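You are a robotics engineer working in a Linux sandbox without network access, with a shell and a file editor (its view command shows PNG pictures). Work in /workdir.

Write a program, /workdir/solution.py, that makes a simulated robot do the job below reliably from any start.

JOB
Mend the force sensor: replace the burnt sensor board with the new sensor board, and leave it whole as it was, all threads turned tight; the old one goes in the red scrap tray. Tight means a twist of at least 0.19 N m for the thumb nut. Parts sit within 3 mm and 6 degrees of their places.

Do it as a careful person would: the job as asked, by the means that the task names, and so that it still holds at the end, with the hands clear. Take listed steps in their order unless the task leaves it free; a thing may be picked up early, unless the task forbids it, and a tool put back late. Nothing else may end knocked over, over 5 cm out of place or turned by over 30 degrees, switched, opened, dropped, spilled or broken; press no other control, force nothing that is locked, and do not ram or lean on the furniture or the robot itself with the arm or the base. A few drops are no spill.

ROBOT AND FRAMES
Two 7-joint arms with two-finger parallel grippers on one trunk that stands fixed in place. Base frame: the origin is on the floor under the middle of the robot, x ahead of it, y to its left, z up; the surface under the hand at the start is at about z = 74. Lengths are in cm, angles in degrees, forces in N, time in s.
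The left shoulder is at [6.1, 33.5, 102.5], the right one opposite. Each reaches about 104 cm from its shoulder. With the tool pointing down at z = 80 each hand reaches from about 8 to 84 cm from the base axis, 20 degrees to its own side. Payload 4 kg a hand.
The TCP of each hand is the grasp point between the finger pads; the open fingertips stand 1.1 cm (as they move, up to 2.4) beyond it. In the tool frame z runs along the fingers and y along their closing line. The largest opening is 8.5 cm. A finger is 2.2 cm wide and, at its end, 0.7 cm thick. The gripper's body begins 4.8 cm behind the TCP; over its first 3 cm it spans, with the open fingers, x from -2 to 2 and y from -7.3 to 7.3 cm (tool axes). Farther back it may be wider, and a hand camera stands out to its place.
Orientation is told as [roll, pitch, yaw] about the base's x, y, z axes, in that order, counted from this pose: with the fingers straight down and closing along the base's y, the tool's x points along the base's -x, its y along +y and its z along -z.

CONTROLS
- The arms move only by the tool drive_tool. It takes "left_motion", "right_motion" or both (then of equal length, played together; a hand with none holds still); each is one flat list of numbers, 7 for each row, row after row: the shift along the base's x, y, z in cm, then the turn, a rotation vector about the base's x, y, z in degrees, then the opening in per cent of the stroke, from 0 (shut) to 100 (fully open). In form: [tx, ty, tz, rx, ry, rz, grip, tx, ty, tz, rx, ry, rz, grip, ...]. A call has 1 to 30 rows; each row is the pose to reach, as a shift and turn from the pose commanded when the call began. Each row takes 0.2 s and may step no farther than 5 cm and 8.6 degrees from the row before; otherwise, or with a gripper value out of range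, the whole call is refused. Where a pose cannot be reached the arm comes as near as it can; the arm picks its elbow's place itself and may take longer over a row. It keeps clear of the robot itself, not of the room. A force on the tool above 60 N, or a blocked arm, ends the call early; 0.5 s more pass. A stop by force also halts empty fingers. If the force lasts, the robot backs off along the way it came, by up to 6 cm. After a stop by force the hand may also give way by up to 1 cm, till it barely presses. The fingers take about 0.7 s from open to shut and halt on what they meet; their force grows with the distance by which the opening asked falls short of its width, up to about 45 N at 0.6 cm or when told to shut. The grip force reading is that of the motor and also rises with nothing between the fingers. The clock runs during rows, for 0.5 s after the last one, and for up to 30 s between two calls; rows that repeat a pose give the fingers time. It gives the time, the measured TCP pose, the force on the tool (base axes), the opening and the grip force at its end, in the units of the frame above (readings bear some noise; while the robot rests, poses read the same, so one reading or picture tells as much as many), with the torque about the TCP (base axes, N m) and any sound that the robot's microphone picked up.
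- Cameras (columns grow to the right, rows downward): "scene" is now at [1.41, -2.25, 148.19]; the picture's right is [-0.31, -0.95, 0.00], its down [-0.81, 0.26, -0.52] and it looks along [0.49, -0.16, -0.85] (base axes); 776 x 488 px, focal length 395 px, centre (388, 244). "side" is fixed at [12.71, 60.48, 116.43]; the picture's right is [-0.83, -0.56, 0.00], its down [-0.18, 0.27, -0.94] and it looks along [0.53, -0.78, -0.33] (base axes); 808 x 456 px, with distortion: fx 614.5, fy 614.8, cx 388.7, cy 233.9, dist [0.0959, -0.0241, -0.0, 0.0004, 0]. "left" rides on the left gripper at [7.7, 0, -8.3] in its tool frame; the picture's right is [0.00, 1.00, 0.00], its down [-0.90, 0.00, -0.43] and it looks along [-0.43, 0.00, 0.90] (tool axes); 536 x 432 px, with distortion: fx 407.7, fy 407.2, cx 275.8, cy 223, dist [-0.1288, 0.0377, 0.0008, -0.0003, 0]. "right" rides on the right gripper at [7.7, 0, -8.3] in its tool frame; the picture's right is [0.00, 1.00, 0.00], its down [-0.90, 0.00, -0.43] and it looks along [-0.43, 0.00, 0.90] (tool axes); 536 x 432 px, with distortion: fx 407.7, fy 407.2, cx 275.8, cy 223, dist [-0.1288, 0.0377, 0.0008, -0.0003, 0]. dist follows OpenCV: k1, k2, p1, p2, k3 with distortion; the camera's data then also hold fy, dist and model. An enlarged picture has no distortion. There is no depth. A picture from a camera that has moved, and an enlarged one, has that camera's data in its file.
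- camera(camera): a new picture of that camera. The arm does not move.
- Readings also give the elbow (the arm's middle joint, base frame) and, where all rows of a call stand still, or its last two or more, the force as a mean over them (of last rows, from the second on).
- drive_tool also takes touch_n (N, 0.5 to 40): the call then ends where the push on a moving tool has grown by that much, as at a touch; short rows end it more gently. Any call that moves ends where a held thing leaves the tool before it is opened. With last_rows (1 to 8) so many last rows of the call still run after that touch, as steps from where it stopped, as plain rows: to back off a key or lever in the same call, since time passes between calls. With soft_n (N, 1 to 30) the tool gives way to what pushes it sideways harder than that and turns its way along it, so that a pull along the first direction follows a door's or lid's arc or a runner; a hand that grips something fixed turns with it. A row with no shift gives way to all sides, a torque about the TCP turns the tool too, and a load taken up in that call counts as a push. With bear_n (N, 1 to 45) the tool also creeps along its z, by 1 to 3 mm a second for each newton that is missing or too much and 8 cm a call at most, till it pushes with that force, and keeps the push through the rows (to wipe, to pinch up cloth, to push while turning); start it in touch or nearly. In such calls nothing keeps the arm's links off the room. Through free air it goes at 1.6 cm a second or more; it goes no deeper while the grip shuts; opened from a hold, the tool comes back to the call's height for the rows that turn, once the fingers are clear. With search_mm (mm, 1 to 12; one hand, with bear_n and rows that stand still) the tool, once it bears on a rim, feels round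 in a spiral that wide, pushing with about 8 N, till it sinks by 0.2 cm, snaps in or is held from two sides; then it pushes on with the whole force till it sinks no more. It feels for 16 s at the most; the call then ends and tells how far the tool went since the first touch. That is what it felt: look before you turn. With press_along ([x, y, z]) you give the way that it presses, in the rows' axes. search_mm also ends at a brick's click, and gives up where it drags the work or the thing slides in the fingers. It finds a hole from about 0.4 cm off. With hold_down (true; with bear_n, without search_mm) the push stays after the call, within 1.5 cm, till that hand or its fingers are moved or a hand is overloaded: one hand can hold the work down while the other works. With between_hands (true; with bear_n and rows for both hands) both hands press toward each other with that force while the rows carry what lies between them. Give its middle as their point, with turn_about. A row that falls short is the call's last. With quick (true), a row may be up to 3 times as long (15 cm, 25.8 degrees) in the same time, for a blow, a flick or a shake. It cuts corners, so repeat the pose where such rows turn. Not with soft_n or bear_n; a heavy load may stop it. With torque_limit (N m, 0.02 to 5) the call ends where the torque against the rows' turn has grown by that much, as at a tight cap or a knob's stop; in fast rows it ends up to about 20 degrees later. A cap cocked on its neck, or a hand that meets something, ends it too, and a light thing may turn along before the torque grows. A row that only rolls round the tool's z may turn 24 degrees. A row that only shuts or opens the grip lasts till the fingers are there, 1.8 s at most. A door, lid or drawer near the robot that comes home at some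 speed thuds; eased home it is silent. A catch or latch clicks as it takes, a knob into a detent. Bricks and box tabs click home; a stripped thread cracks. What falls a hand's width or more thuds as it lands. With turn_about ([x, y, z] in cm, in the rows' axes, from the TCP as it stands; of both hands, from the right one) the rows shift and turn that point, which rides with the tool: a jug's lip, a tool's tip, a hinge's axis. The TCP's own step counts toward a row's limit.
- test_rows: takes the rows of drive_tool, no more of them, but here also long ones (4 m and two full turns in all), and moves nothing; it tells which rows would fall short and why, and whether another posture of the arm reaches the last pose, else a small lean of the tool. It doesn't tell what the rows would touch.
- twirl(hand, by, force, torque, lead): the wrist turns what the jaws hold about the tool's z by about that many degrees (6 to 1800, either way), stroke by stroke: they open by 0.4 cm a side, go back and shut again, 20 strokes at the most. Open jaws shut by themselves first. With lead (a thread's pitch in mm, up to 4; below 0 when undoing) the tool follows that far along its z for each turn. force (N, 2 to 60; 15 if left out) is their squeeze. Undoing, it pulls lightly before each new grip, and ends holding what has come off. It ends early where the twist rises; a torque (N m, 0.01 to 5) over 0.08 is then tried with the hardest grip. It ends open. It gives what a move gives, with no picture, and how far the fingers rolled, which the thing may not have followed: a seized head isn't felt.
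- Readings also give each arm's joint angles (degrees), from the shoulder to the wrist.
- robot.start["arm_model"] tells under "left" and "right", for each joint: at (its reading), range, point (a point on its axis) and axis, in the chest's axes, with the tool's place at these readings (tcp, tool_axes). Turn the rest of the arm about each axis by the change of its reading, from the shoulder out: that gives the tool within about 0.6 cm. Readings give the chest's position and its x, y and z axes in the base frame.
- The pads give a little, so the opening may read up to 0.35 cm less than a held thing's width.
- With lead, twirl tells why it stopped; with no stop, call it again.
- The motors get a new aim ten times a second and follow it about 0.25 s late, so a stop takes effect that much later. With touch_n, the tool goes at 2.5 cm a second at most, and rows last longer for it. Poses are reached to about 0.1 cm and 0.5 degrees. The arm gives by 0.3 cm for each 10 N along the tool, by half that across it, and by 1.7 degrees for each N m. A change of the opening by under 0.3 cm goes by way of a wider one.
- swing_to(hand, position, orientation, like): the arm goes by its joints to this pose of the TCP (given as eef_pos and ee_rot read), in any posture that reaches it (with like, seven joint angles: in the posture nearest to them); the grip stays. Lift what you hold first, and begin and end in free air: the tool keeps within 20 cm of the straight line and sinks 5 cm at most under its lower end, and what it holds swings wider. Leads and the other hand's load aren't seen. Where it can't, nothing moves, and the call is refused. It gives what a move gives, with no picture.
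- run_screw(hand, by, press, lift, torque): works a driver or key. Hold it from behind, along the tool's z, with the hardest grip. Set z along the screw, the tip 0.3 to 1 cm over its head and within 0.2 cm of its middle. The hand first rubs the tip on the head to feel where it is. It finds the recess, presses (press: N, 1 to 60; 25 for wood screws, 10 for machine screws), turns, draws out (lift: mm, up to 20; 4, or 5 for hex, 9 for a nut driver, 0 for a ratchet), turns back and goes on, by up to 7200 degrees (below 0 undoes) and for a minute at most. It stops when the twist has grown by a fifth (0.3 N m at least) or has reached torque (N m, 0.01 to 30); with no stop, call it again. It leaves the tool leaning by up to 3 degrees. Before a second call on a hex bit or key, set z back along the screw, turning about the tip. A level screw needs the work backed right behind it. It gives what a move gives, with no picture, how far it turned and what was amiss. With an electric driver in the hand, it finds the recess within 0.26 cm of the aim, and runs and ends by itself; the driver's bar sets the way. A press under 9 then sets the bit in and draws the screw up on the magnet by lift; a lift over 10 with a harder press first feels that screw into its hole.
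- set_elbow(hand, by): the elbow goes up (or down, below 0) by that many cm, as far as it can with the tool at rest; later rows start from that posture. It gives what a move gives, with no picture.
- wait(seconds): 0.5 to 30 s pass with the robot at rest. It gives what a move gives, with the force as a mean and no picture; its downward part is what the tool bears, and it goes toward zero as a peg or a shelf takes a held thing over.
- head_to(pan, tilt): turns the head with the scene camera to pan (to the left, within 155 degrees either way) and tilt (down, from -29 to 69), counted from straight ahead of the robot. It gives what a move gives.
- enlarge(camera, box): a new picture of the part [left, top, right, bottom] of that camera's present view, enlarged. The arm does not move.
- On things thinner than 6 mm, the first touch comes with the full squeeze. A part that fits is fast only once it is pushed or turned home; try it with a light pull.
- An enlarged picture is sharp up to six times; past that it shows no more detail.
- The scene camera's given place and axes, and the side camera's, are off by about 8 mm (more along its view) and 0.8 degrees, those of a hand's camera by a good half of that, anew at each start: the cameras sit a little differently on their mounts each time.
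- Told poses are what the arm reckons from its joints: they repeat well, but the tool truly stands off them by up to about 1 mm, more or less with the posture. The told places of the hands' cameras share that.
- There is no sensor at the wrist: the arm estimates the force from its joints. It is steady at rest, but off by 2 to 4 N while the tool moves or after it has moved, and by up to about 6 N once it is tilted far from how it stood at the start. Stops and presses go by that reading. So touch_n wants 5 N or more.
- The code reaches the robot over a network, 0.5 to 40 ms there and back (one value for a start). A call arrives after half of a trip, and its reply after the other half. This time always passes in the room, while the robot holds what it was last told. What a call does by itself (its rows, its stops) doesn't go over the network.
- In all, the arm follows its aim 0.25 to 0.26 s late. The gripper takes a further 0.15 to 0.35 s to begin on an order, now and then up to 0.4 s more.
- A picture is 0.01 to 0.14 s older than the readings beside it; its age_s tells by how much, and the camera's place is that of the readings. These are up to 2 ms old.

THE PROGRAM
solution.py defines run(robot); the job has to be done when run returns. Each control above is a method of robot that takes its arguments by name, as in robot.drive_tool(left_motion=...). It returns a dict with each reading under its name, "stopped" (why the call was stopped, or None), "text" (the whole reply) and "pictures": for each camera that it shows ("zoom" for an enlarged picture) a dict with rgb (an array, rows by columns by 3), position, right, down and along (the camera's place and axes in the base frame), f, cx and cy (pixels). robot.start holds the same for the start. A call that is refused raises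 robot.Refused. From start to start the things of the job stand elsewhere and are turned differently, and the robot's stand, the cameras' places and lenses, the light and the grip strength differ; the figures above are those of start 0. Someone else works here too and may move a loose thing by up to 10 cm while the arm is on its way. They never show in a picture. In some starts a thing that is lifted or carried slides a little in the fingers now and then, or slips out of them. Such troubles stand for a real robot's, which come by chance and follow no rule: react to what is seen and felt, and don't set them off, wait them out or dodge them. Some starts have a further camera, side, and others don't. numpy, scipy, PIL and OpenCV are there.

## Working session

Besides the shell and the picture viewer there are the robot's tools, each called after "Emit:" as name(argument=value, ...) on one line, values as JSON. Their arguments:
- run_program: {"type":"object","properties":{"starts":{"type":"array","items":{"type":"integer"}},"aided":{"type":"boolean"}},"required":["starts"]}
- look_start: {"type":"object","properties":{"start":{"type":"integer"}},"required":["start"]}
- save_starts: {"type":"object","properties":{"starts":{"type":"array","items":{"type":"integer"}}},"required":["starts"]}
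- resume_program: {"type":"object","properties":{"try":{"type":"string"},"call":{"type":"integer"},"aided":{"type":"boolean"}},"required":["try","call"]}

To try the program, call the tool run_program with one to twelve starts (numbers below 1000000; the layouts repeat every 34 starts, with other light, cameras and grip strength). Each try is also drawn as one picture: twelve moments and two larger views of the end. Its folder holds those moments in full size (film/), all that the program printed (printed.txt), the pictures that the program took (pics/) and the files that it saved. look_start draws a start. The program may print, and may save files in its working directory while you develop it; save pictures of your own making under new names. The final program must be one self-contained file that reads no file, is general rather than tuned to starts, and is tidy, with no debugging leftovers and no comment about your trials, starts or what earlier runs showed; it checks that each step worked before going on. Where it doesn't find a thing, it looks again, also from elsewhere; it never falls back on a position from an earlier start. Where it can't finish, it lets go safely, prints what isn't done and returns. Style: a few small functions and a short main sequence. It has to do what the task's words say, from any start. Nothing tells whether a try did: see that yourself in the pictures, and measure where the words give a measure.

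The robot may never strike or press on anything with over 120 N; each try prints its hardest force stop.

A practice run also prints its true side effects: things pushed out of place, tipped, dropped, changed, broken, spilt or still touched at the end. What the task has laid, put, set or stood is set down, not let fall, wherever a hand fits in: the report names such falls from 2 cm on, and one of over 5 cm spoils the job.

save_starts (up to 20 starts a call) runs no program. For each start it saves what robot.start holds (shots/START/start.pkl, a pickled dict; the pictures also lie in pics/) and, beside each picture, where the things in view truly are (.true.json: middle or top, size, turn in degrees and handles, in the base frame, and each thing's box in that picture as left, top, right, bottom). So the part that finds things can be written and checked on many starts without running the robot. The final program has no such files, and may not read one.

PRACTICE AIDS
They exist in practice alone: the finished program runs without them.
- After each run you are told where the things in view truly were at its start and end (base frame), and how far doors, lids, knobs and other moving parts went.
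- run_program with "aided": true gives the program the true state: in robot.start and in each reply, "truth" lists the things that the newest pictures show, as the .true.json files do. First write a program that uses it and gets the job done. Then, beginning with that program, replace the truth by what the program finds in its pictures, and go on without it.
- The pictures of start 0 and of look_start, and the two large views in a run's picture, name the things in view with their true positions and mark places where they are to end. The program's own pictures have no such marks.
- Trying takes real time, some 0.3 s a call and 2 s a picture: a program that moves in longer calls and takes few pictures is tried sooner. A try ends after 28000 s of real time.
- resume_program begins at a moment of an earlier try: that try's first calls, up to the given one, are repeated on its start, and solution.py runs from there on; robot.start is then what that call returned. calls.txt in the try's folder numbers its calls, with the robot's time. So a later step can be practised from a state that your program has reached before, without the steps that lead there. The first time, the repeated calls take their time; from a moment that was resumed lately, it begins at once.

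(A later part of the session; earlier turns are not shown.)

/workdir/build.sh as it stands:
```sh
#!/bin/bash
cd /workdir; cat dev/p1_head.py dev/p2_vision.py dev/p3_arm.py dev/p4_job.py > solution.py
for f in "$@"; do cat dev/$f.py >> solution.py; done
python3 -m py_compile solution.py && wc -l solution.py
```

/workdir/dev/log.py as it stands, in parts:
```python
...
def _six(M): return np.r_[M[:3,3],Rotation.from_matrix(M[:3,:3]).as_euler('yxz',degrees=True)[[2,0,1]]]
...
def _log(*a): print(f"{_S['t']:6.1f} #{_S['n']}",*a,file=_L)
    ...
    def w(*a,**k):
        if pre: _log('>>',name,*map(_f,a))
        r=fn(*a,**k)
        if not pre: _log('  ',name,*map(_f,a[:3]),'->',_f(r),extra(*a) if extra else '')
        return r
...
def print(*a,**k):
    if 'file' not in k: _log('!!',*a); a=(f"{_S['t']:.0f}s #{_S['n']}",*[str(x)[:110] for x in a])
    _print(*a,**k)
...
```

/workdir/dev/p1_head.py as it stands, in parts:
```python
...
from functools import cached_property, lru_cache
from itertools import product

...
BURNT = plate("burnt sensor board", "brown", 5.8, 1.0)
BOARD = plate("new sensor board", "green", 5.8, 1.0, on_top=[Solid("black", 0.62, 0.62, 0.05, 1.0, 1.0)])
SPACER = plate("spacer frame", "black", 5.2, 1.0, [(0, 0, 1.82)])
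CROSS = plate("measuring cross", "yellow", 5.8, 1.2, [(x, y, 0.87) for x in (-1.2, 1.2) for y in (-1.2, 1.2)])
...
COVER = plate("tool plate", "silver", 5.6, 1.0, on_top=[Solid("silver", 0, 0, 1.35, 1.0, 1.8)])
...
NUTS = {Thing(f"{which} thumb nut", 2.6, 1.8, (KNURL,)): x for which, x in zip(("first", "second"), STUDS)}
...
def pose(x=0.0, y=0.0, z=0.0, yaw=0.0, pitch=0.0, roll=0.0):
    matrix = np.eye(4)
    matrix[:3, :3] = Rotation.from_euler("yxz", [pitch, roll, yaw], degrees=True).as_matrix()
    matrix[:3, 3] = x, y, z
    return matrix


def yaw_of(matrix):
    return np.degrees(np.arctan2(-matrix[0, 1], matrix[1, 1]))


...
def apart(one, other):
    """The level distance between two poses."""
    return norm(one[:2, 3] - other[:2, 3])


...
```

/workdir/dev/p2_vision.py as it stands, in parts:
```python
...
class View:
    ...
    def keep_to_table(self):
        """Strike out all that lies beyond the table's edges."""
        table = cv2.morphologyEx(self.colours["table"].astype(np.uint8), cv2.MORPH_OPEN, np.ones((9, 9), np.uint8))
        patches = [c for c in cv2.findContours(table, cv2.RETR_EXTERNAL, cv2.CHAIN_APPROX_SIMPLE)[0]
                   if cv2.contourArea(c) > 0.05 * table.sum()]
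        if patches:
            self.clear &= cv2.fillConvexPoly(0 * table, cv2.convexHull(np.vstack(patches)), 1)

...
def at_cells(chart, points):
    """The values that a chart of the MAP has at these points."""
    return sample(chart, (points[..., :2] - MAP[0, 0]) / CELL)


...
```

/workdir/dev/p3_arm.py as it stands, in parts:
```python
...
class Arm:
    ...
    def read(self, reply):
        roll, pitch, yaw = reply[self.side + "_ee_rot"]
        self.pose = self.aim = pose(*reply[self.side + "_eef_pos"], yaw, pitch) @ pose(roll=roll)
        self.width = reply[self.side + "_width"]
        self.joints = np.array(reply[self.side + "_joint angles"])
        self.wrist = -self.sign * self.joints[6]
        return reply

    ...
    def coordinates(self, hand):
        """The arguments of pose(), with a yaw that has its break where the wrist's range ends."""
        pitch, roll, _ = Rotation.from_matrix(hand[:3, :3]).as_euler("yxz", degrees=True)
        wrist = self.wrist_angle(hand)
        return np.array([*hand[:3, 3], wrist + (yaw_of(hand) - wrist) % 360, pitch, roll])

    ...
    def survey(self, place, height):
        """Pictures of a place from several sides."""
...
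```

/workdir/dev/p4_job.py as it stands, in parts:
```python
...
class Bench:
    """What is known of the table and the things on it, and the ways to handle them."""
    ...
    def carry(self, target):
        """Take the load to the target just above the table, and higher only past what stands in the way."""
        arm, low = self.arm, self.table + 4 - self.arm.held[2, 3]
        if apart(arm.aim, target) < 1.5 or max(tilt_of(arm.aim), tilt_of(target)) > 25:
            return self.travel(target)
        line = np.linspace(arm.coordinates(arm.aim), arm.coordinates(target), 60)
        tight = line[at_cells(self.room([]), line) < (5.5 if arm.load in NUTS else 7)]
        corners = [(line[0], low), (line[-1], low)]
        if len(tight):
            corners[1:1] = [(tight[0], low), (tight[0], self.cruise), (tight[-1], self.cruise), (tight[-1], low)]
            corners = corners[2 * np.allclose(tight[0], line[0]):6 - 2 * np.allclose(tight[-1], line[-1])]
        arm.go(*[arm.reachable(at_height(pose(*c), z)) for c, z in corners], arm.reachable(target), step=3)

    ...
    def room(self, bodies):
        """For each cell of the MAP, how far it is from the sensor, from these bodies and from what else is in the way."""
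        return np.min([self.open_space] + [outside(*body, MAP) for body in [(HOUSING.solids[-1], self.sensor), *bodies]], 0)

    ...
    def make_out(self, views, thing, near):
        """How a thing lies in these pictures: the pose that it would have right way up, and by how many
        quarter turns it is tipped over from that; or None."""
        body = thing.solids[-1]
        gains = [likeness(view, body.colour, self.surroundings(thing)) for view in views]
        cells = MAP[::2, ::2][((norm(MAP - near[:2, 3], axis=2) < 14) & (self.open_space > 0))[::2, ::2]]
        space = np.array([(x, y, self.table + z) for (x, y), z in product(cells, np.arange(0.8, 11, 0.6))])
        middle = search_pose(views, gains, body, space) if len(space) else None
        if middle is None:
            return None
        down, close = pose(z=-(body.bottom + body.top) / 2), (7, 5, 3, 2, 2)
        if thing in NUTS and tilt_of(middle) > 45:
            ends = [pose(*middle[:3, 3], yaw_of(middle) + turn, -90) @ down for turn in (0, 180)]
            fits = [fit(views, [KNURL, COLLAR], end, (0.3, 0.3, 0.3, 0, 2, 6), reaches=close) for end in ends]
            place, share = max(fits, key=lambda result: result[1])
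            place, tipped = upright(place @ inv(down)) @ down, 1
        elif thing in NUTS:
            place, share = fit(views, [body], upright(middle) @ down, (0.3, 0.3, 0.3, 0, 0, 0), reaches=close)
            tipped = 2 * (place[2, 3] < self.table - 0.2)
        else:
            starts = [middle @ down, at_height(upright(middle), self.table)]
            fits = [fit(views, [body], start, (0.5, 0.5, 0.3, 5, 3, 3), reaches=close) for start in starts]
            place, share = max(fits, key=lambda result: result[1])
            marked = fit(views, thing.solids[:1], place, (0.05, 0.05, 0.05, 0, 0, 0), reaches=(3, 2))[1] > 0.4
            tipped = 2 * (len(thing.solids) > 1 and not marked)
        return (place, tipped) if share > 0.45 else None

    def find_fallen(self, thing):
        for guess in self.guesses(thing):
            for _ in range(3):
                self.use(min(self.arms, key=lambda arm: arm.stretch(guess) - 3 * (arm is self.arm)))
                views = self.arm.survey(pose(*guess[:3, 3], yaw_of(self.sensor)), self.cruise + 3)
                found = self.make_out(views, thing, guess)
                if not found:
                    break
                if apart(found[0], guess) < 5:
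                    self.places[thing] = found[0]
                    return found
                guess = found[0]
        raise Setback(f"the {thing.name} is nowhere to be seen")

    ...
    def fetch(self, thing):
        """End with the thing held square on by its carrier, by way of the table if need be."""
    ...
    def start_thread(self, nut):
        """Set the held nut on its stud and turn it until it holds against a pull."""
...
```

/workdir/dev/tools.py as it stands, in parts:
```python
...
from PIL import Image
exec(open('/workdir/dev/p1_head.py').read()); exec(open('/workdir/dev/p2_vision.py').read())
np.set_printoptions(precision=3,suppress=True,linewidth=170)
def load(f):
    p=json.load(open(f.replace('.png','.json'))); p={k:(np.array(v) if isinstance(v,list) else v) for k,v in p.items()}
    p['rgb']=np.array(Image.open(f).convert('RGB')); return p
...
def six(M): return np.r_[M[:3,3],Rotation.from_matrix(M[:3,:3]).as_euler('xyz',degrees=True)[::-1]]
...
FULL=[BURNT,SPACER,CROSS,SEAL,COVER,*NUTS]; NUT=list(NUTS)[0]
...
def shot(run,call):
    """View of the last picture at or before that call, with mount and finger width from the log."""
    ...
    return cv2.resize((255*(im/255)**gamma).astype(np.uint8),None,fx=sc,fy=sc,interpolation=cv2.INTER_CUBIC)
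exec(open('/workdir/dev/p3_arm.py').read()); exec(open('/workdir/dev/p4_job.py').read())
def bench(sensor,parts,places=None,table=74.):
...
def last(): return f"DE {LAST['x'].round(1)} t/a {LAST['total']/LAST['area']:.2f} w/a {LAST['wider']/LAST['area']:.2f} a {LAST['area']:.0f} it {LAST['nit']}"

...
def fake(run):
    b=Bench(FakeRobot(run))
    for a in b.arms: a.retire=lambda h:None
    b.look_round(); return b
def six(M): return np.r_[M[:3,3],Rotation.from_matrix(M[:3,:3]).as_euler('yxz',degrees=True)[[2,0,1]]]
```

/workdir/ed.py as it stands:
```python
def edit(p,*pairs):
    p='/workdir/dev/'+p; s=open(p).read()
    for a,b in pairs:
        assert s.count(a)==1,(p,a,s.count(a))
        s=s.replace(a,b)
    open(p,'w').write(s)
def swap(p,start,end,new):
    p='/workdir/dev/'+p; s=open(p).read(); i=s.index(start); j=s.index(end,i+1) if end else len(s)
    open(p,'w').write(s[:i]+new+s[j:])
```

View /workdir/v/a.png

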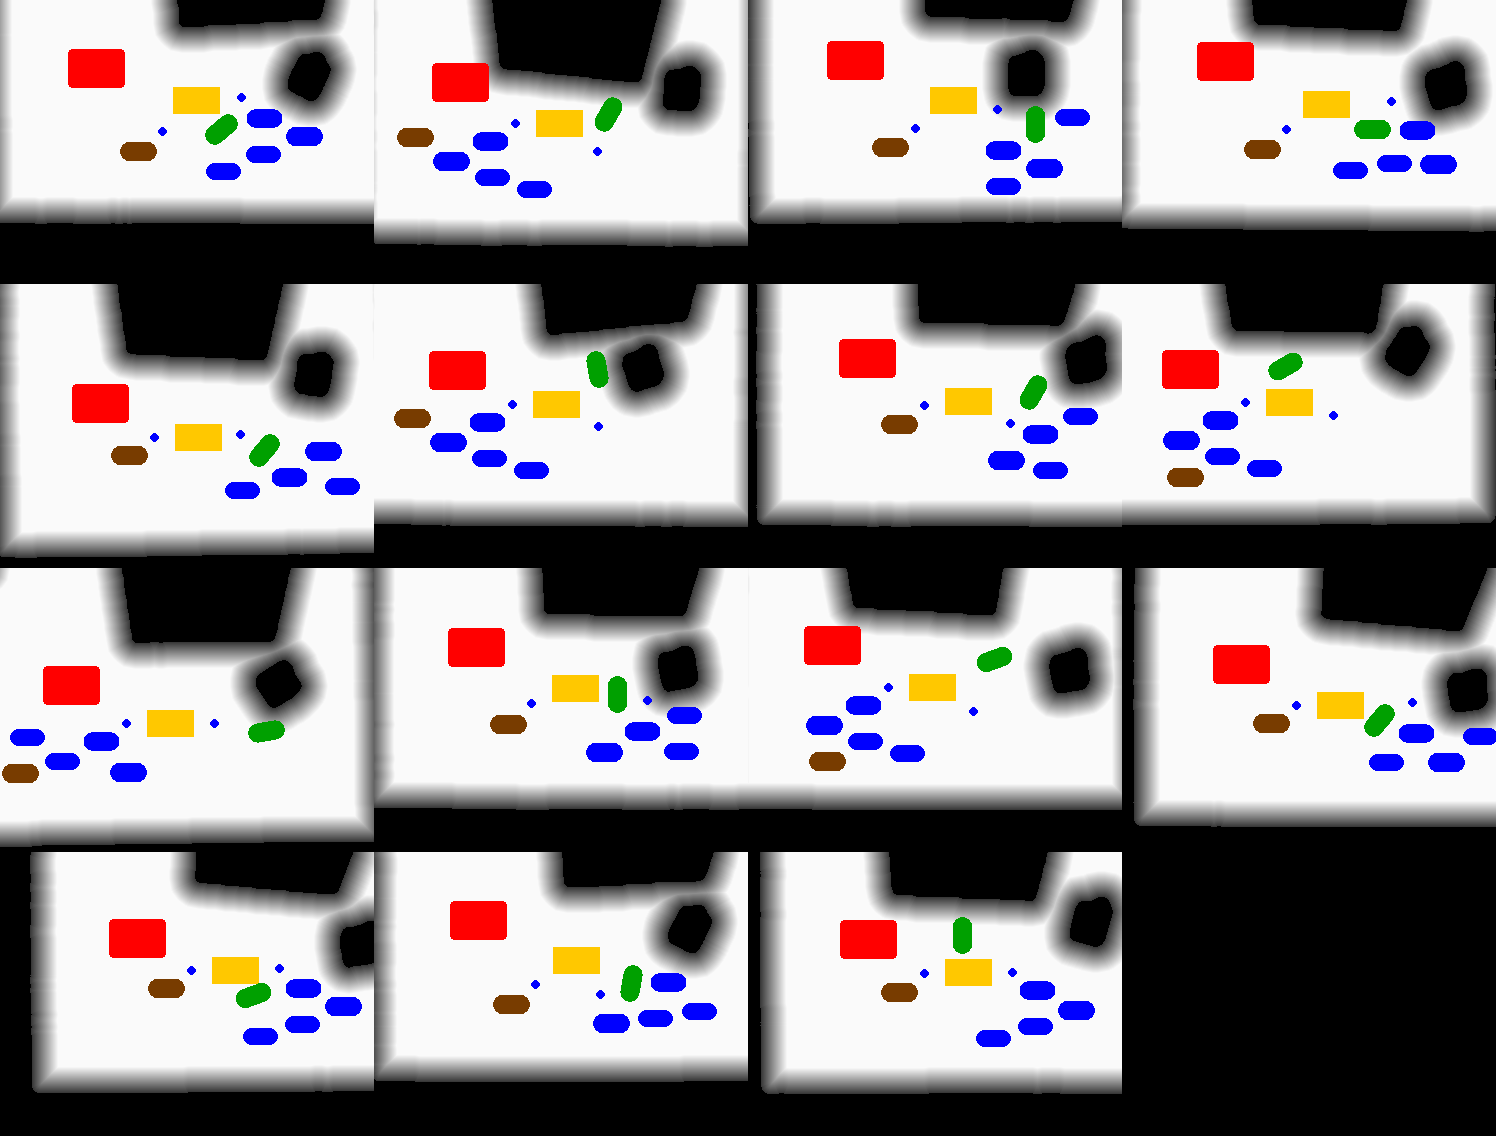

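```bash
cd /workdir && python3 - <<'E'
from ed import *
edit('p4_job.py',("""        line = np.linspace(arm.coordinates(arm.aim), arm.coordinates(target), 60)
        tight = line[at_cells(self.room([]), line) < (5.5 if arm.load in NUTS else 7)]
""","""        ends = [arm.aim, target]
        ends[1:1] = [pose(-12) @ end for end in ends if arm.load not in NUTS and apart(end, self.sensor) < 2]
        line = np.vstack([np.linspace(a, b, 50) for a, b in pairwise(map(arm.coordinates, ends))])
        tight = line[at_cells(self.room([]), line) < (5.5 if arm.load in NUTS else 6.5)]
"""),
("""                views = self.arm.survey(pose(*guess[:3, 3], yaw_of(self.sensor)), self.cruise + 3)
""","""                above = pose(min(guess[0, 3], self.sensor[0, 3] + 5), guess[1, 3], 0, yaw_of(self.sensor))
                views = self.arm.survey(above, self.cruise + 3)
"""))
edit('p1_head.py',("import product","import pairwise, product"))
E
cat > mo.py <<'E'
exec(open('/workdir/dev/tools.py').read())
_fit=fit; SH=[]
def fit(*a,**k):
    r=_fit(*a,**k); SH.append(round(float(r[1]),2)); return r
N2=list(NUTS)[1]
def case(run,c0,thing,parts,sensor,places={}):
    b=fake(run); b.sensor=pose(*sensor); b.parts=parts; b.places.update({k:pose(*v) for k,v in places.items()})
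    vs=[shot(run,c) for c in (c0-6,c0-4,c0-2,c0)]; near=(vs[2].hand+vs[3].hand)/2; SH.clear()
    t=time.time(); r=b.make_out(vs,thing,near)
    tr=[l for l in open(f'runs/{run}/log.txt') if f'#{c0} ' in l and 'make_out' in l][0]; tr=tr[tr.rfind('(['):].strip()
    print(run,c0,thing.name[-6:],r and (six(r[0]).round(1).tolist(),int(r[1])),SH,last()[-30:],tr,round(time.time()-t,1)); return vs,r
if __name__=='__main__':
  for c in (261,352,368,400): case('018_start11',c,BOARD,[],(64.3,-.06,73.95,89.41))
  for c in (151,169,616,635,659,680,707): case('018_start12',c,N2,FULL[:5],(69.45,-5.08,74,-89.67),{NUT:(54.6,-3.2,74)})
  for c in (299,312,325,351,361): case('018_start13',c,CROSS,[BOARD,SPACER],(69.56,-5.01,74,-90.2),{COVER:(54.3,-12.3,74,90)})
  case('018_start19',211,BURNT,[],(64.45,5.05,74,89.7))
E
python3 mo.py
```

```text
018_start11 261  board ([59.3, 0.9, 75.5, -91.2, 0.7, 34.6], 0) [0.85, 0.4, 0.91] /a 0.87 w/a 0.69 a 49204 it 50 ([59.1, 0.9, 76.1], -90.0, 35)] 1.8
018_start11 352  board ([58.3, 0.7, 74.7, 89.7, -0.3, -15.0], 0) [0.9, 0.88, 0.92] /a 0.79 w/a 0.58 a 59022 it 42 ([58.3, 0.8, 75.2], -90.0, 15)] 1.4
018_start11 368  board ([54.9, 0.8, 73.9, 90.1, 0.0, -0.2], 0) [0.93, 0.92, 0.95] /a 0.77 w/a 0.48 a 54629 it 42 ([55.0, 0.8, 74.5], -90.0, 0)] 1.3
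018_start11 400  board ([48.8, 0.7, 73.8, 89.5, -0.0, 2.1], 0) [0.9, 0.9, 0.96] /a 0.78 w/a 0.49 a 53446 it 42 ([49.0, 0.7, 74.5], -90.0, 0)] 1.4
018_start12 151 mb nut None [] /a 0.07 w/a -0.06 a 4028 it 44 ([34.6, -1.8, 75.2], -51.0, 90)] 0.5
018_start12 169 mb nut None [0.3, 0.33] t/a 0.21 w/a 0.04 a 2862 it 55 ([34.6, -1.8, 75.2], -51.0, 90)] 0.8
018_start12 616 mb nut ([34.5, -1.9, 74.2, 39.3, 0.0, 0.0], 1) [0.78, 0.72] t/a 0.74 w/a 0.29 a 4171 it 38 ([34.6, -1.8, 75.2], -51.0, 90)] 0.6
018_start12 635 mb nut None [] t/a 0.48 w/a 0.53 a 7964 it 34 ([46.5, 12.9, 74.9], -23.0, 180)] 0.5
018_start12 659 mb nut ([45.5, -0.2, 74.0, -88.6, 0.0, 0.0], 1) [0.76, 0.9] t/a 0.65 w/a 0.10 a 4081 it 37 ([45.5, -0.4, 75.2], 0.0, 90)] 0.6
018_start12 680 mb nut ([42.3, 2.5, 73.6, 73.1, 0.0, 0.0], 2) [0.97] /a 0.69 w/a -0.35 a 5048 it 35 ([42.4, 2.5, 74.9], -157.0, 180)] 0.4
018_start12 707 mb nut None [] t/a 0.68 w/a 1.16 a 5825 it 58 ([43.5, -7.6, 74.9], 5.0, 0)] 0.7
018_start13 299  cross None [0.29, 0.32, 0.33] /a 0.48 w/a 0.33 a 40694 it 73 ([54.3, -26.8, 74.6], -90.0, 0)] 2.1
018_start13 312  cross ([51.9, -24.0, 74.0, -89.8, -0.0, -0.0], 0) [0.94, 0.94, 0.94] /a 0.62 w/a 0.33 a 52956 it 57 ([51.8, -24.0, 74.6], -90.0, 0)] 1.8
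018_start13 325  cross ([48.2, -24.7, 73.9, 90.0, 0.1, 0.7], 0) [0.93, 0.93, 0.93] /a 0.61 w/a 0.31 a 53011 it 48 ([48.2, -24.7, 74.6], -90.0, 0)] 1.6
018_start13 351  cross None [] /a 0.52 w/a 0.55 a 55104 it 45 ([41.2, -26.4, 74.6], -97.0, 0)] 1.2
018_start13 361  cross None [] /a 0.53 w/a 0.55 a 58907 it 44 ([41.2, -26.4, 74.6], -97.0, 0)] 1.3
018_start19 211  board ([64.5, 5.1, 77.0, 90.0, -0.7, -0.0], 0) [0.86, 0.34, 0.85] /a 0.64 w/a 0.53 a 67994 it 37 ([64.4, 5.1, 77.5], -89.0, 0)] 1.2
```

```bash
cd /workdir && python3 - <<'E'
from ed import *
edit('p4_job.py',("""        body = thing.solids[-1]
        gains""","""        body = thing.solids[-1]
        for view in views:
            view.keep_to_table()
        gains"""))
E
grep 'set_down' runs/018_start13/log.txt | head -4 | cut -c1-100; python3 mo.py
```

```text
 186.7 #78 >> set_down  [ 54.6   -3.8   74.02 -90.33   0.     0.  ]
 331.9 #141 >> set_down  [ 58.8    5.5   74.02 -90.4    0.     0.  ]
 350.6 #153 >> set_down  [ 51.3  -13.1   74.02 -90.09   0.     0.  ]
 368.7 #165 >> set_down  [ 48.9    4.3   74.02 -90.12   0.     0.  ]
018_start11 261  board ([59.3, 0.9, 75.5, -91.2, 0.7, 34.6], 0) [0.85, 0.4, 0.91] /a 0.87 w/a 0.69 a 49204 it 50 ([59.1, 0.9, 76.1], -90.0, 35)] 1.5
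018_start11 352  board ([58.3, 0.7, 74.7, 89.7, -0.3, -15.0], 0) [0.9, 0.88, 0.92] /a 0.79 w/a 0.58 a 59022 it 42 ([58.3, 0.8, 75.2], -90.0, 15)] 1.4
018_start11 368  board ([54.9, 0.8, 73.9, 90.1, 0.0, -0.2], 0) [0.93, 0.92, 0.95] /a 0.77 w/a 0.48 a 54629 it 42 ([55.0, 0.8, 74.5], -90.0, 0)] 1.3
018_start11 400  board ([48.8, 0.7, 73.8, 89.5, -0.0, 2.1], 0) [0.9, 0.9, 0.96] /a 0.78 w/a 0.49 a 53446 it 42 ([49.0, 0.7, 74.5], -90.0, 0)] 1.4
018_start12 151 mb nut None [] /a 0.07 w/a -0.06 a 4023 it 54 ([34.6, -1.8, 75.2], -51.0, 90)] 0.6
018_start12 169 mb nut None [0.3, 0.33] t/a 0.21 w/a 0.04 a 2862 it 55 ([34.6, -1.8, 75.2], -51.0, 90)] 0.7
018_start12 616 mb nut ([34.4, -1.9, 74.2, 41.7, 0.0, 0.0], 1) [0.81, 0.71] t/a 0.73 w/a 0.30 a 4163 it 36 ([34.6, -1.8, 75.2], -51.0, 90)] 0.5
018_start12 635 mb nut ([46.5, 12.9, 73.6, 35.2, 0.0, 0.0], 2) [0.98] /a 0.71 w/a -0.36 a 4795 it 34 ([46.5, 12.9, 74.9], -23.0, 180)] 0.5
018_start12 659 mb nut ([45.5, -0.2, 74.0, -88.6, 0.0, 0.0], 1) [0.76, 0.9] t/a 0.65 w/a 0.10 a 4081 it 37 ([45.5, -0.4, 75.2], 0.0, 90)] 0.5
018_start12 680 mb nut ([42.3, 2.5, 73.6, 73.1, 0.0, 0.0], 2) [0.97] /a 0.69 w/a -0.35 a 5048 it 35 ([42.4, 2.5, 74.9], -157.0, 180)] 0.5
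018_start12 707 mb nut ([43.4, -7.6, 74.0, 64.2, 0.0, 0.0], 0) [0.96] /a 0.69 w/a -0.36 a 5141 it 29 ([43.5, -7.6, 74.9], 5.0, 0)] 0.4
018_start13 299  cross None [0.29, 0.32, 0.33] /a 0.48 w/a 0.33 a 40694 it 73 ([54.3, -26.8, 74.6], -90.0, 0)] 2.2
018_start13 312  cross ([51.9, -24.0, 74.0, -89.8, -0.0, -0.0], 0) [0.94, 0.94, 0.94] /a 0.62 w/a 0.33 a 52956 it 57 ([51.8, -24.0, 74.6], -90.0, 0)] 1.8
018_start13 325  cross ([48.2, -24.7, 73.9, 90.0, 0.1, 0.7], 0) [0.93, 0.93, 0.93] /a 0.61 w/a 0.31 a 53011 it 48 ([48.2, -24.7, 74.6], -90.0, 0)] 1.5
018_start13 351  cross ([41.3, -26.4, 74.0, 82.5, -0.1, 0.0], 0) [0.92, 0.92, 0.92] /a 0.62 w/a 0.31 a 53427 it 47 ([41.2, -26.4, 74.6], -97.0, 0)] 1.5
018_start13 361  cross ([41.3, -26.4, 74.0, -97.5, 0.0, 0.4], 0) [0.91, 0.91, 0.91] /a 0.62 w/a 0.32 a 54113 it 49 ([41.2, -26.4, 74.6], -97.0, 0)] 1.6
018_start19 211  board ([64.5, 5.1, 77.0, 90.0, -0.7, -0.1], 0) [0.86, 0.35, 0.85] /a 0.64 w/a 0.53 a 67955 it 37 ([64.4, 5.1, 77.5], -89.0, 0)] 1.1
```

```bash
cd /workdir && cat > dev/drop.py <<'E'


# ---- DEV DROP HARNESS
_D={'rng':None,'seen':set(),'arm':None}
_carry=Bench.carry; _drive=Arm.drive
def _c(b,target):
    t=b.arm.load; key=(t.name,bool(apart(target,b.sensor)<6))
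    near=min(apart(target,b.sensor),apart(b.arm.aim,b.sensor))<6
    if near and key not in _D['seen'] and apart(target,b.arm.aim)>3:
        _D['seen'].add(key)
        if _D['rng'].random()<(0.5 if t in NUTS else 0.6 if t in (BOARD,COVER) else 0.25): _D['arm']=b
    try: return _carry(b,target)
    finally: _D['arm']=None
def _d(a,rows,**o):
    b=_D['arm']
    if b and a.load:
        d=np.array([apart(h,b.sensor) for h,_ in rows]); w=np.where((d>1)&(d<10),1,0.06)
        if w.max()==1 or len(rows)<30:
            _D['arm']=None; k=_D['rng'].choice(len(rows),p=w/w.sum())
            _log('DROP',a.load.name,_six(inv(b.sensor)@rows[k][0]))
            _drive(a,rows[:k]+[(h,a.load.width+1.2) for h,_ in (rows+rows[-1:]*4)[k:k+4]])
            return _drive(a,[(a.aim,0)])
    return _drive(a,rows,**o)
Bench.carry=_c; Arm.drive=_d
def _screw(b,nut):
    if nut not in b.parts:
        b.fetch(nut); b.start_thread(nut)
Bench.screw_on=_screw
_run0=_run
def _run(robot):
    _D['rng']=np.random.default_rng(int(abs(sum(robot.start['left_joint angles']))*100)); _run0(robot)
_p2=print
def print(*a,**k):
    if 'file' not in k and 'slipped' in str(a[-1]): return _log('!!',*a)
    _p2(*a,**k)
E
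./build.sh log drop
```

```text
1311 solution.py
```

Emit:
run_program(starts=[8,12,16,18,20,21,22,24], aided=true)

```text
start 8: the program ran to its end; ended at 428 s after 174 calls; force stops 0; side effects: none; picture: runs/019_start8/film.png
truly, at the start (base frame, cm): new sensor board middle [72.8, -18.8, 74.5], turned -71.0 degrees; spacer frame middle [64.5, 0.0, 78.5], turned -90.0 degrees; measuring cross middle [64.5, 0.0, 79.6], turned -90.0 degrees; dust seal middle [64.5, 0.0, 80.6], turned -90.0 degrees; tool plate middle [64.5, 0.0, 82.0], turned -90.0 degrees; thumb nut middle [64.5, 3.8, 83.0], turned -90.0 degrees; thumb nut middle [64.5, -3.8, 83.0], turned -90.0 degrees; burnt sensor board middle [64.5, 0.0, 77.5], turned -90.0 degrees; red scrap tray top [76.0, 30.0, 74.4], turned -90.0 degrees; sensor housing middle [64.5, 0.0, 78.5], turned -90.0 degrees; tennis ball middle [67.4, -40.4, 77.7], turned -79.0 degrees; white dish middle [67.4, -40.4, 75.2], turned -79.0 degrees; red scrap tray middle [76.0, 30.0, 75.5], turned -90.0 degrees
truly, at the end (base frame, cm): new sensor board middle [72.8, -18.8, 74.5], turned -71.0 degrees; spacer frame middle [64.5, 0.0, 78.5], turned -90.0 degrees; measuring cross middle [64.5, 0.0, 79.6], turned -90.0 degrees; dust seal middle [64.5, 0.0, 80.6], turned -90.0 degrees; tool plate middle [64.5, 0.0, 82.0], turned -90.0 degrees; thumb nut middle [64.5, 3.8, 83.0], turned -90.0 degrees; thumb nut middle [64.5, -3.8, 83.0], turned -90.0 degrees; burnt sensor board middle [64.5, 0.0, 77.5], turned -90.0 degrees; red scrap tray top [76.0, 30.0, 74.4], turned -90.0 degrees; tennis ball middle [67.4, -40.4, 77.7], turned -79.0 degrees; white dish middle [67.4, -40.4, 75.2], turned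 -79.0 degrees
40s #19 Setback: the hand's pictures do not agree with each other
82s #36 Setback: the hand's pictures do not agree with each other
121s #53 Setback: the hand's pictures do not agree with each other
163s #70 Setback: the hand's pictures do not agree with each other
204s #87 Setback: the hand's pictures do not agree with each other
246s #104 Setback: the hand's pictures do not agree with each other
289s #121 Setback: the hand's pictures do not agree with each other
332s #138 Setback: the hand's pictures do not agree with each other
375s #155 Setback: the hand's pictures do not agree with each other
417s #172 Setback: the hand's pictures do not agree with each other
428s #174 Not done: measure the sensor's place; take off the first thumb nut; take off the second thumb nut; take off the tool pla
real 369

start 12: the program ran to its end; ended at 2147 s after 1111 calls; force stops 4, the hardest at 60 N; side effects: none; picture: runs/019_start12/film.png
truly, at the start (base frame, cm): new sensor board middle [61.8, -29.5, 74.5], turned -3.0 degrees; spacer frame middle [69.5, -5.0, 78.5], turned -90.0 degrees; measuring cross middle [69.5, -5.0, 79.6], turned -90.0 degrees; dust seal middle [69.5, -5.0, 80.6], turned -90.0 degrees; tool plate middle [69.5, -5.0, 82.0], turned -90.0 degrees; thumb nut middle [69.5, -1.2, 83.0], turned -90.0 degrees; thumb nut middle [69.5, -8.8, 83.0], turned -90.0 degrees; burnt sensor board middle [69.5, -5.0, 77.5], turned -90.0 degrees; red scrap tray top [81.0, 25.0, 74.4], turned -90.0 degrees; tennis ball middle [74.7, -26.1, 77.7], turned -89.0 degrees; sensor housing middle [69.5, -5.0, 78.5], turned -90.0 degrees; white dish middle [74.7, -26.1, 75.2], turned -89.0 degrees; red scrap tray middle [81.0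, 25.0, 75.5], turned -90.0 degrees
truly, at the end (base frame, cm): new sensor board middle [69.4, -5.0, 77.5], turned -90.0 degrees; spacer frame middle [69.4, -5.0, 78.5], turned -90.0 degrees; measuring cross middle [69.4, -5.0, 79.6], turned 90.0 degrees; dust seal middle [69.4, -5.0, 80.6], turned -90.0 degrees; tool plate middle [69.4, -5.0, 82.0], turned 90.0 degrees; thumb nut middle [69.5, -1.2, 83.7], turned 158.0 degrees; thumb nut middle [69.5, -8.8, 83.7], turned 85.0 degrees; burnt sensor board middle [81.1, 24.9, 74.9], turned -90.0 degrees; red scrap tray top [81.0, 25.0, 74.4], turned -90.0 degrees
497s #255 Setback: the first thumb nut does not come to lie right
577s #298 Setback: stopped in row 1 (left hand): the held thing left the tool; the commanded pose is now the measured one
690s #357 Setback: the fingers missed the first thumb nut
1005s #525 Setback: the first thumb nut does not come to lie right
1514s #767 Setback: stopped in row 27 (right hand): the force on the tool passed its limit at 60 N (the readings are from after th
1725s #870 Setback: stopped in row 21 (left hand): the arm was blocked; the commanded pose is now the measured one
1728s #872 Setback: stopped in row 2 (left hand): the arm was blocked; the commanded pose is now the measured one
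1730s #874 Setback: stopped in row 3 (left hand): the force on the tool passed its limit at 60 N (the readings are from after the 
1733s #876 Setback: stopped in row 2 (left hand): the force on the tool passed its limit at 60 N (the readings are from after the 
1736s #878 Setback: stopped in row 2 (left hand): the force on the tool passed its limit at 60 N (the readings are from after the 
2141s #1104 The force sensor is mended.
real 2327

start 16: the program ran to its end; ended at 1528 s after 775 calls; force stops 0; side effects: none; picture: runs/019_start16/film.png
truly, at the start (base frame, cm): new sensor board middle [75.0, -12.7, 74.5], turned 14.0 degrees; spacer frame middle [64.5, 0.0, 78.5], turned -90.0 degrees; measuring cross middle [64.5, 0.0, 79.6], turned -90.0 degrees; dust seal middle [64.5, 0.0, 80.6], turned -90.0 degrees; tool plate middle [64.5, 0.0, 82.0], turned -90.0 degrees; thumb nut middle [64.5, 3.8, 83.0], turned -90.0 degrees; thumb nut middle [64.5, -3.8, 83.0], turned -90.0 degrees; burnt sensor board middle [64.5, 0.0, 77.5], turned -90.0 degrees; red scrap tray top [76.0, 30.0, 74.4], turned -90.0 degrees; sensor housing middle [64.5, 0.0, 78.5], turned -90.0 degrees; tennis ball middle [73.4, -25.8, 77.7], turned -71.0 degrees
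truly, at the end (base frame, cm): new sensor board middle [64.6, 0.0, 77.5], turned -90.0 degrees; spacer frame middle [64.6, 0.0, 78.5], turned -90.0 degrees; measuring cross middle [64.6, 0.0, 79.6], turned -90.0 degrees; dust seal middle [64.6, 0.0, 80.6], turned -90.0 degrees; tool plate middle [64.6, 0.0, 82.0], turned -90.0 degrees; thumb nut middle [64.6, 3.8, 83.7], turned 148.0 degrees; thumb nut middle [64.6, -3.8, 83.7], turned 145.0 degrees; burnt sensor board middle [76.1, 30.1, 74.9], turned -90.0 degrees; red scrap tray top [76.0, 30.0, 74.4], turned -90.0 degrees
671s #327 Setback: stopped in row 20 (right hand): the arm was blocked; the commanded pose is now the measured one
673s #329 Setback: stopped in row 3 (right hand): the arm was blocked; the commanded pose is now the measured one
935s #451 Setback: stopped in row 22 (right hand): the arm was blocked (hand on something outside); the commanded pose is now the
937s #453 Setback: stopped in row 2 (right hand): the arm was blocked; the commanded pose is now the measured one
994s #482 Setback: stopped in row 1 (left hand): the held thing left the tool; the commanded pose is now the measured one
1357s #679 Setback: stopped in row 20 (right hand): the arm was blocked (hand on something outside); the commanded pose is now the
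1359s #681 Setback: stopped in row 2 (right hand): the arm was blocked; the commanded pose is now the measured one
1361s #683 Setback: stopped in row 3 (right hand): the arm was blocked; the commanded pose is now the measured one
1524s #774 The force sensor is mended.
real 1869

start 18: the program ran to its end; ended at 1244 s after 666 calls; force stops 0; side effects: none; picture: runs/019_start18/film.png
truly, at the start (base frame, cm): new sensor board middle [56.5, -16.5, 74.5], turned -34.0 degrees; spacer frame middle [54.5, 0.0, 78.5], turned -90.0 degrees; measuring cross middle [54.5, 0.0, 79.6], turned -90.0 degrees; dust seal middle [54.5, 0.0, 80.6], turned -90.0 degrees; tool plate middle [54.5, 0.0, 82.0], turned -90.0 degrees; thumb nut middle [54.5, 3.8, 83.0], turned -90.0 degrees; thumb nut middle [54.5, -3.8, 83.0], turned -90.0 degrees; burnt sensor board middle [54.5, 0.0, 77.5], turned -90.0 degrees; red scrap tray top [66.0, 30.0, 74.4], turned -90.0 degrees; sensor housing middle [54.5, 0.0, 78.5], turned -90.0 degrees; red scrap tray middle [66.0, 30.0, 75.5], turned -90.0 degrees
truly, at the end (base frame, cm): new sensor board middle [54.5, 0.0, 77.5], turned 90.0 degrees; spacer frame middle [54.5, 0.0, 78.5], turned -90.0 degrees; measuring cross middle [54.5, 0.0, 79.6], turned -90.0 degrees; dust seal middle [54.5, 0.0, 80.6], turned -90.0 degrees; tool plate middle [54.5, 0.0, 82.0], turned 89.0 degrees; thumb nut middle [54.5, 3.8, 83.7], turned -151.0 degrees; thumb nut middle [54.5, -3.8, 83.7], turned 126.0 degrees; burnt sensor board middle [66.0, 30.2, 74.9], turned -90.0 degrees; red scrap tray top [66.0, 30.0, 74.4], turned -90.0 degrees; red scrap tray middle [66.0, 30.0, 75.5], turned -90.0 degrees; tennis ball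 middle [71.2, -34.2, 77.7], turned -91.0 degrees
722s #362 Setback: stopped in row 1 (left hand): the held thing left the tool; the commanded pose is now the measured one
1186s #630 Setback: stopped in row 1 (left hand): the held thing left the tool; the commanded pose is now the measured one
1238s #663 Setback: the second thumb nut is on its thread
1244s #666 The force sensor is mended.
real 1563

start 20: the program ran to its end; ended at 3030 s after 1554 calls; force stops 0; side effects: none; picture: runs/019_start20/film.png
truly, at the start (base frame, cm): new sensor board middle [77.3, -24.2, 74.5], turned -149.0 degrees; spacer frame middle [69.5, -10.0, 78.5], turned -90.0 degrees; measuring cross middle [69.5, -10.0, 79.6], turned -90.0 degrees; dust seal middle [69.5, -10.0, 80.6], turned -90.0 degrees; tool plate middle [69.5, -10.0, 82.0], turned -90.0 degrees; thumb nut middle [69.5, -6.2, 83.0], turned -90.0 degrees; thumb nut middle [69.5, -13.8, 83.0], turned -90.0 degrees; burnt sensor board middle [69.5, -10.0, 77.5], turned -90.0 degrees; red scrap tray top [81.0, 20.0, 74.4], turned -90.0 degrees; sensor housing middle [69.5, -10.0, 78.5], turned -90.0 degrees; tennis ball middle [79.6, -44.0, 77.7], turned -64.0 degrees
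truly, at the end (base frame, cm): new sensor board middle [71.8, -9.8, 77.5], turned 78.0 degrees; spacer frame middle [71.8, -9.8, 78.5], turned -102.0 degrees; measuring cross middle [71.8, -9.8, 79.6], turned -102.0 degrees; dust seal middle [64.1, -31.4, 74.4], turned 91.0 degrees; tool plate middle [49.5, -8.3, 74.9], turned -127.0 degrees; thumb nut middle [63.7, 2.9, 74.9], turned 39.0 degrees; thumb nut middle [67.8, -23.0, 74.9], turned 15.0 degrees; burnt sensor board middle [81.2, 19.9, 74.9], turned -90.0 degrees; red scrap tray top [81.0, 20.0, 74.4], turned -90.0 degrees
757s #356 Setback: the measuring cross does not come to lie right
967s #479 Setback: the left arm does not get where it should
1388s #668 Setback: the new sensor board does not come to lie right
2141s #1016 Setback: the dust seal does not come to lie right
2443s #1141 Setback: the dust seal does not come to lie right
2516s #1194 Setback: the dust seal does not go onto the studs
2597s #1250 Setback: the dust seal does not sit in its place
2688s #1309 Setback: the dust seal does not go onto the studs
2770s #1368 Setback: the dust seal does not go onto the studs
2849s #1427 Setback: the dust seal does not go onto the studs
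2935s #1487 Setback: the dust seal does not go onto the studs
3015s #1546 Setback: the dust seal does not go onto the studs
3030s #1554 Not done: put on the dust seal; put on the tool plate; screw the first thumb nut tight; screw the second thumb nut tight
real 3377

start 21: the program ran to its end; ended at 921 s after 426 calls; force stops 0; side effects: none; picture: runs/019_start21/film.png
truly, at the start (base frame, cm): new sensor board middle [60.3, -15.7, 74.5], turned 47.0 degrees; spacer frame middle [64.5, 0.0, 78.5], turned -90.0 degrees; measuring cross middle [64.5, 0.0, 79.6], turned -90.0 degrees; dust seal middle [64.5, 0.0, 80.6], turned -90.0 degrees; tool plate middle [64.5, 0.0, 82.0], turned -90.0 degrees; thumb nut middle [64.5, 3.8, 83.0], turned -90.0 degrees; thumb nut middle [64.5, -3.8, 83.0], turned -90.0 degrees; burnt sensor board middle [64.5, 0.0, 77.5], turned -90.0 degrees; red scrap tray top [76.0, 30.0, 74.4], turned -90.0 degrees; tennis ball middle [66.9, -37.9, 77.7], turned -118.0 degrees; white dish middle [66.9, -37.9, 75.2], turned -118.0 degrees; sensor housing middle [64.5, 0.0, 78.5], turned -90.0 degrees
truly, at the end (base frame, cm): new sensor board middle [60.3, -15.7, 74.5], turned 47.0 degrees; spacer frame middle [60.2, 0.8, 74.5], turned -93.0 degrees; measuring cross middle [54.0, 2.5, 74.6], turned -92.0 degrees; dust seal middle [58.2, -29.6, 74.4], turned -90.0 degrees; tool plate middle [55.2, -8.4, 74.9], turned -77.0 degrees; thumb nut middle [64.3, 10.6, 74.9], turned 170.0 degrees; thumb nut middle [44.2, 2.1, 74.9], turned 78.0 degrees; burnt sensor board middle [67.6, 0.0, 77.5], turned -91.0 degrees; red scrap tray top [76.0, 30.0, 74.4], turned -90.0 degrees; tennis ball middle [66.9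, -37.9, 77.7], turned -118.0 degrees; white dish middle [66.9, -37.9, 75.2], turned -118.0 degrees
826s #387 Setback: the burnt sensor board is not the uppermost part
838s #392 Setback: the burnt sensor board is not the uppermost part
847s #396 Setback: the burnt sensor board is not the uppermost part
857s #400 Setback: the burnt sensor board is not the uppermost part
866s #404 Setback: the burnt sensor board is not the uppermost part
876s #408 Setback: the burnt sensor board is not the uppermost part
886s #412 Setback: the burnt sensor board is not the uppermost part
896s #416 Setback: the burnt sensor board is not the uppermost part
906s #420 Setback: the burnt sensor board is not the uppermost part
915s #424 Setback: the burnt sensor board is not the uppermost part
921s #426 Not done: take off the burnt sensor board; lay the burnt sensor board in the scrap tray; put on the new sensor board; pu
real 1141

start 22: the program ran to its end; ended at 2061 s after 1175 calls; force stops 0; side effects: none; picture: runs/019_start22/film.png
truly, at the start (base frame, cm): new sensor board middle [72.9, -18.3, 74.5], turned 88.0 degrees; spacer frame middle [64.5, -10.0, 78.5], turned -90.0 degrees; measuring cross middle [64.5, -10.0, 79.6], turned -90.0 degrees; dust seal middle [64.5, -10.0, 80.6], turned -90.0 degrees; tool plate middle [64.5, -10.0, 82.0], turned -90.0 degrees; thumb nut middle [64.5, -6.2, 83.0], turned -90.0 degrees; thumb nut middle [64.5, -13.8, 83.0], turned -90.0 degrees; burnt sensor board middle [64.5, -10.0, 77.5], turned -90.0 degrees; red scrap tray top [76.0, 20.0, 74.4], turned -90.0 degrees; sensor housing middle [64.5, -10.0, 78.5], turned -90.0 degrees; red scrap tray middle [76.0, 20.0, 75.5], turned -90.0 degrees; tennis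 ball middle [65.3, -49.1, 77.7], turned -72.0 degrees; white dish middle [65.3, -49.1, 75.2], turned -72.0 degrees
truly, at the end (base frame, cm): new sensor board middle [64.5, -10.0, 77.5], turned 90.0 degrees; spacer frame middle [64.4, -10.0, 78.5], turned 90.0 degrees; measuring cross middle [64.4, -10.0, 79.6], turned 90.0 degrees; dust seal middle [64.4, -10.0, 80.6], turned -90.0 degrees; tool plate middle [64.5, -10.0, 82.0], turned -90.0 degrees; thumb nut middle [64.4, -6.2, 83.7], turned 148.0 degrees; thumb nut middle [63.0, -23.3, 74.9], turned 3.0 degrees; burnt sensor board middle [75.9, 19.9, 74.9], turned -90.0 degrees; red scrap tray top [76.0, 20.0, 74.4], turned -90.0 degrees; tennis ball middle [65.3, -49.1, 77.7], turned -72.0 degrees; white dish middle [65.3, -49.1, 75.2], turned -72.0 degrees
882s #450 Setback: stopped in row 1 (right hand): the held thing left the tool; the commanded pose is now the measured one
1014s #529 Setback: the first thumb nut is nowhere to be seen
1165s #623 Setback: the first thumb nut is nowhere to be seen
1322s #720 Setback: the first thumb nut is nowhere to be seen
1453s #799 Setback: the first thumb nut is nowhere to be seen
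1588s #885 Setback: the first thumb nut is nowhere to be seen
1761s #990 Setback: the first thumb nut is nowhere to be seen
1920s #1087 Setback: the first thumb nut is nowhere to be seen
2056s #1173 Setback: the first thumb nut is nowhere to be seen
2061s #1175 Not done: screw the first thumb nut tight; screw the second thumb nut tight
real 2107

start 24: the program ran to its end; ended at 1095 s after 569 calls; force stops 1, the hardest at 60 N; side effects: none; picture: runs/019_start24/film.png
truly, at the start (base frame, cm): new sensor board middle [67.5, -22.1, 74.5], turned 27.0 degrees; spacer frame middle [64.5, -5.0, 78.5], turned -90.0 degrees; measuring cross middle [64.5, -5.0, 79.6], turned -90.0 degrees; dust seal middle [64.5, -5.0, 80.6], turned -90.0 degrees; tool plate middle [64.5, -5.0, 82.0], turned -90.0 degrees; thumb nut middle [64.5, -1.2, 83.0], turned -90.0 degrees; thumb nut middle [64.5, -8.8, 83.0], turned -90.0 degrees; burnt sensor board middle [64.5, -5.0, 77.5], turned -90.0 degrees; red scrap tray top [76.0, 25.0, 74.4], turned -90.0 degrees; sensor housing middle [64.5, -5.0, 78.5], turned -90.0 degrees; tennis ball middle [73.1, -41.3, 77.7], turned -97.0 degrees; white dish middle [73.1, -41.3, 75.2], turned -97.0 degrees
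truly, at the end (base frame, cm): new sensor board middle [64.6, -5.0, 77.5], turned 90.0 degrees; spacer frame middle [64.5, -5.0, 78.5], turned -90.0 degrees; measuring cross middle [64.5, -5.0, 79.6], turned 90.0 degrees; dust seal middle [64.5, -5.0, 80.6], turned -90.0 degrees; tool plate middle [64.5, -5.0, 82.0], turned -90.0 degrees; thumb nut middle [64.6, -1.2, 83.7], turned -65.0 degrees; thumb nut middle [64.6, -8.8, 83.7], turned -97.0 degrees; burnt sensor board middle [76.0, 25.0, 74.9], turned -90.0 degrees; red scrap tray top [76.0, 25.0, 74.4], turned -90.0 degrees; tennis ball middle [73.1, -41.3, 77.7], turned -97.0 degrees
661s #314 Setback: stopped in row 14 (right hand): the force on the tool passed its limit at 60 N (the readings are from after th
1090s #568 The force sensor is mended.
real 1319
```

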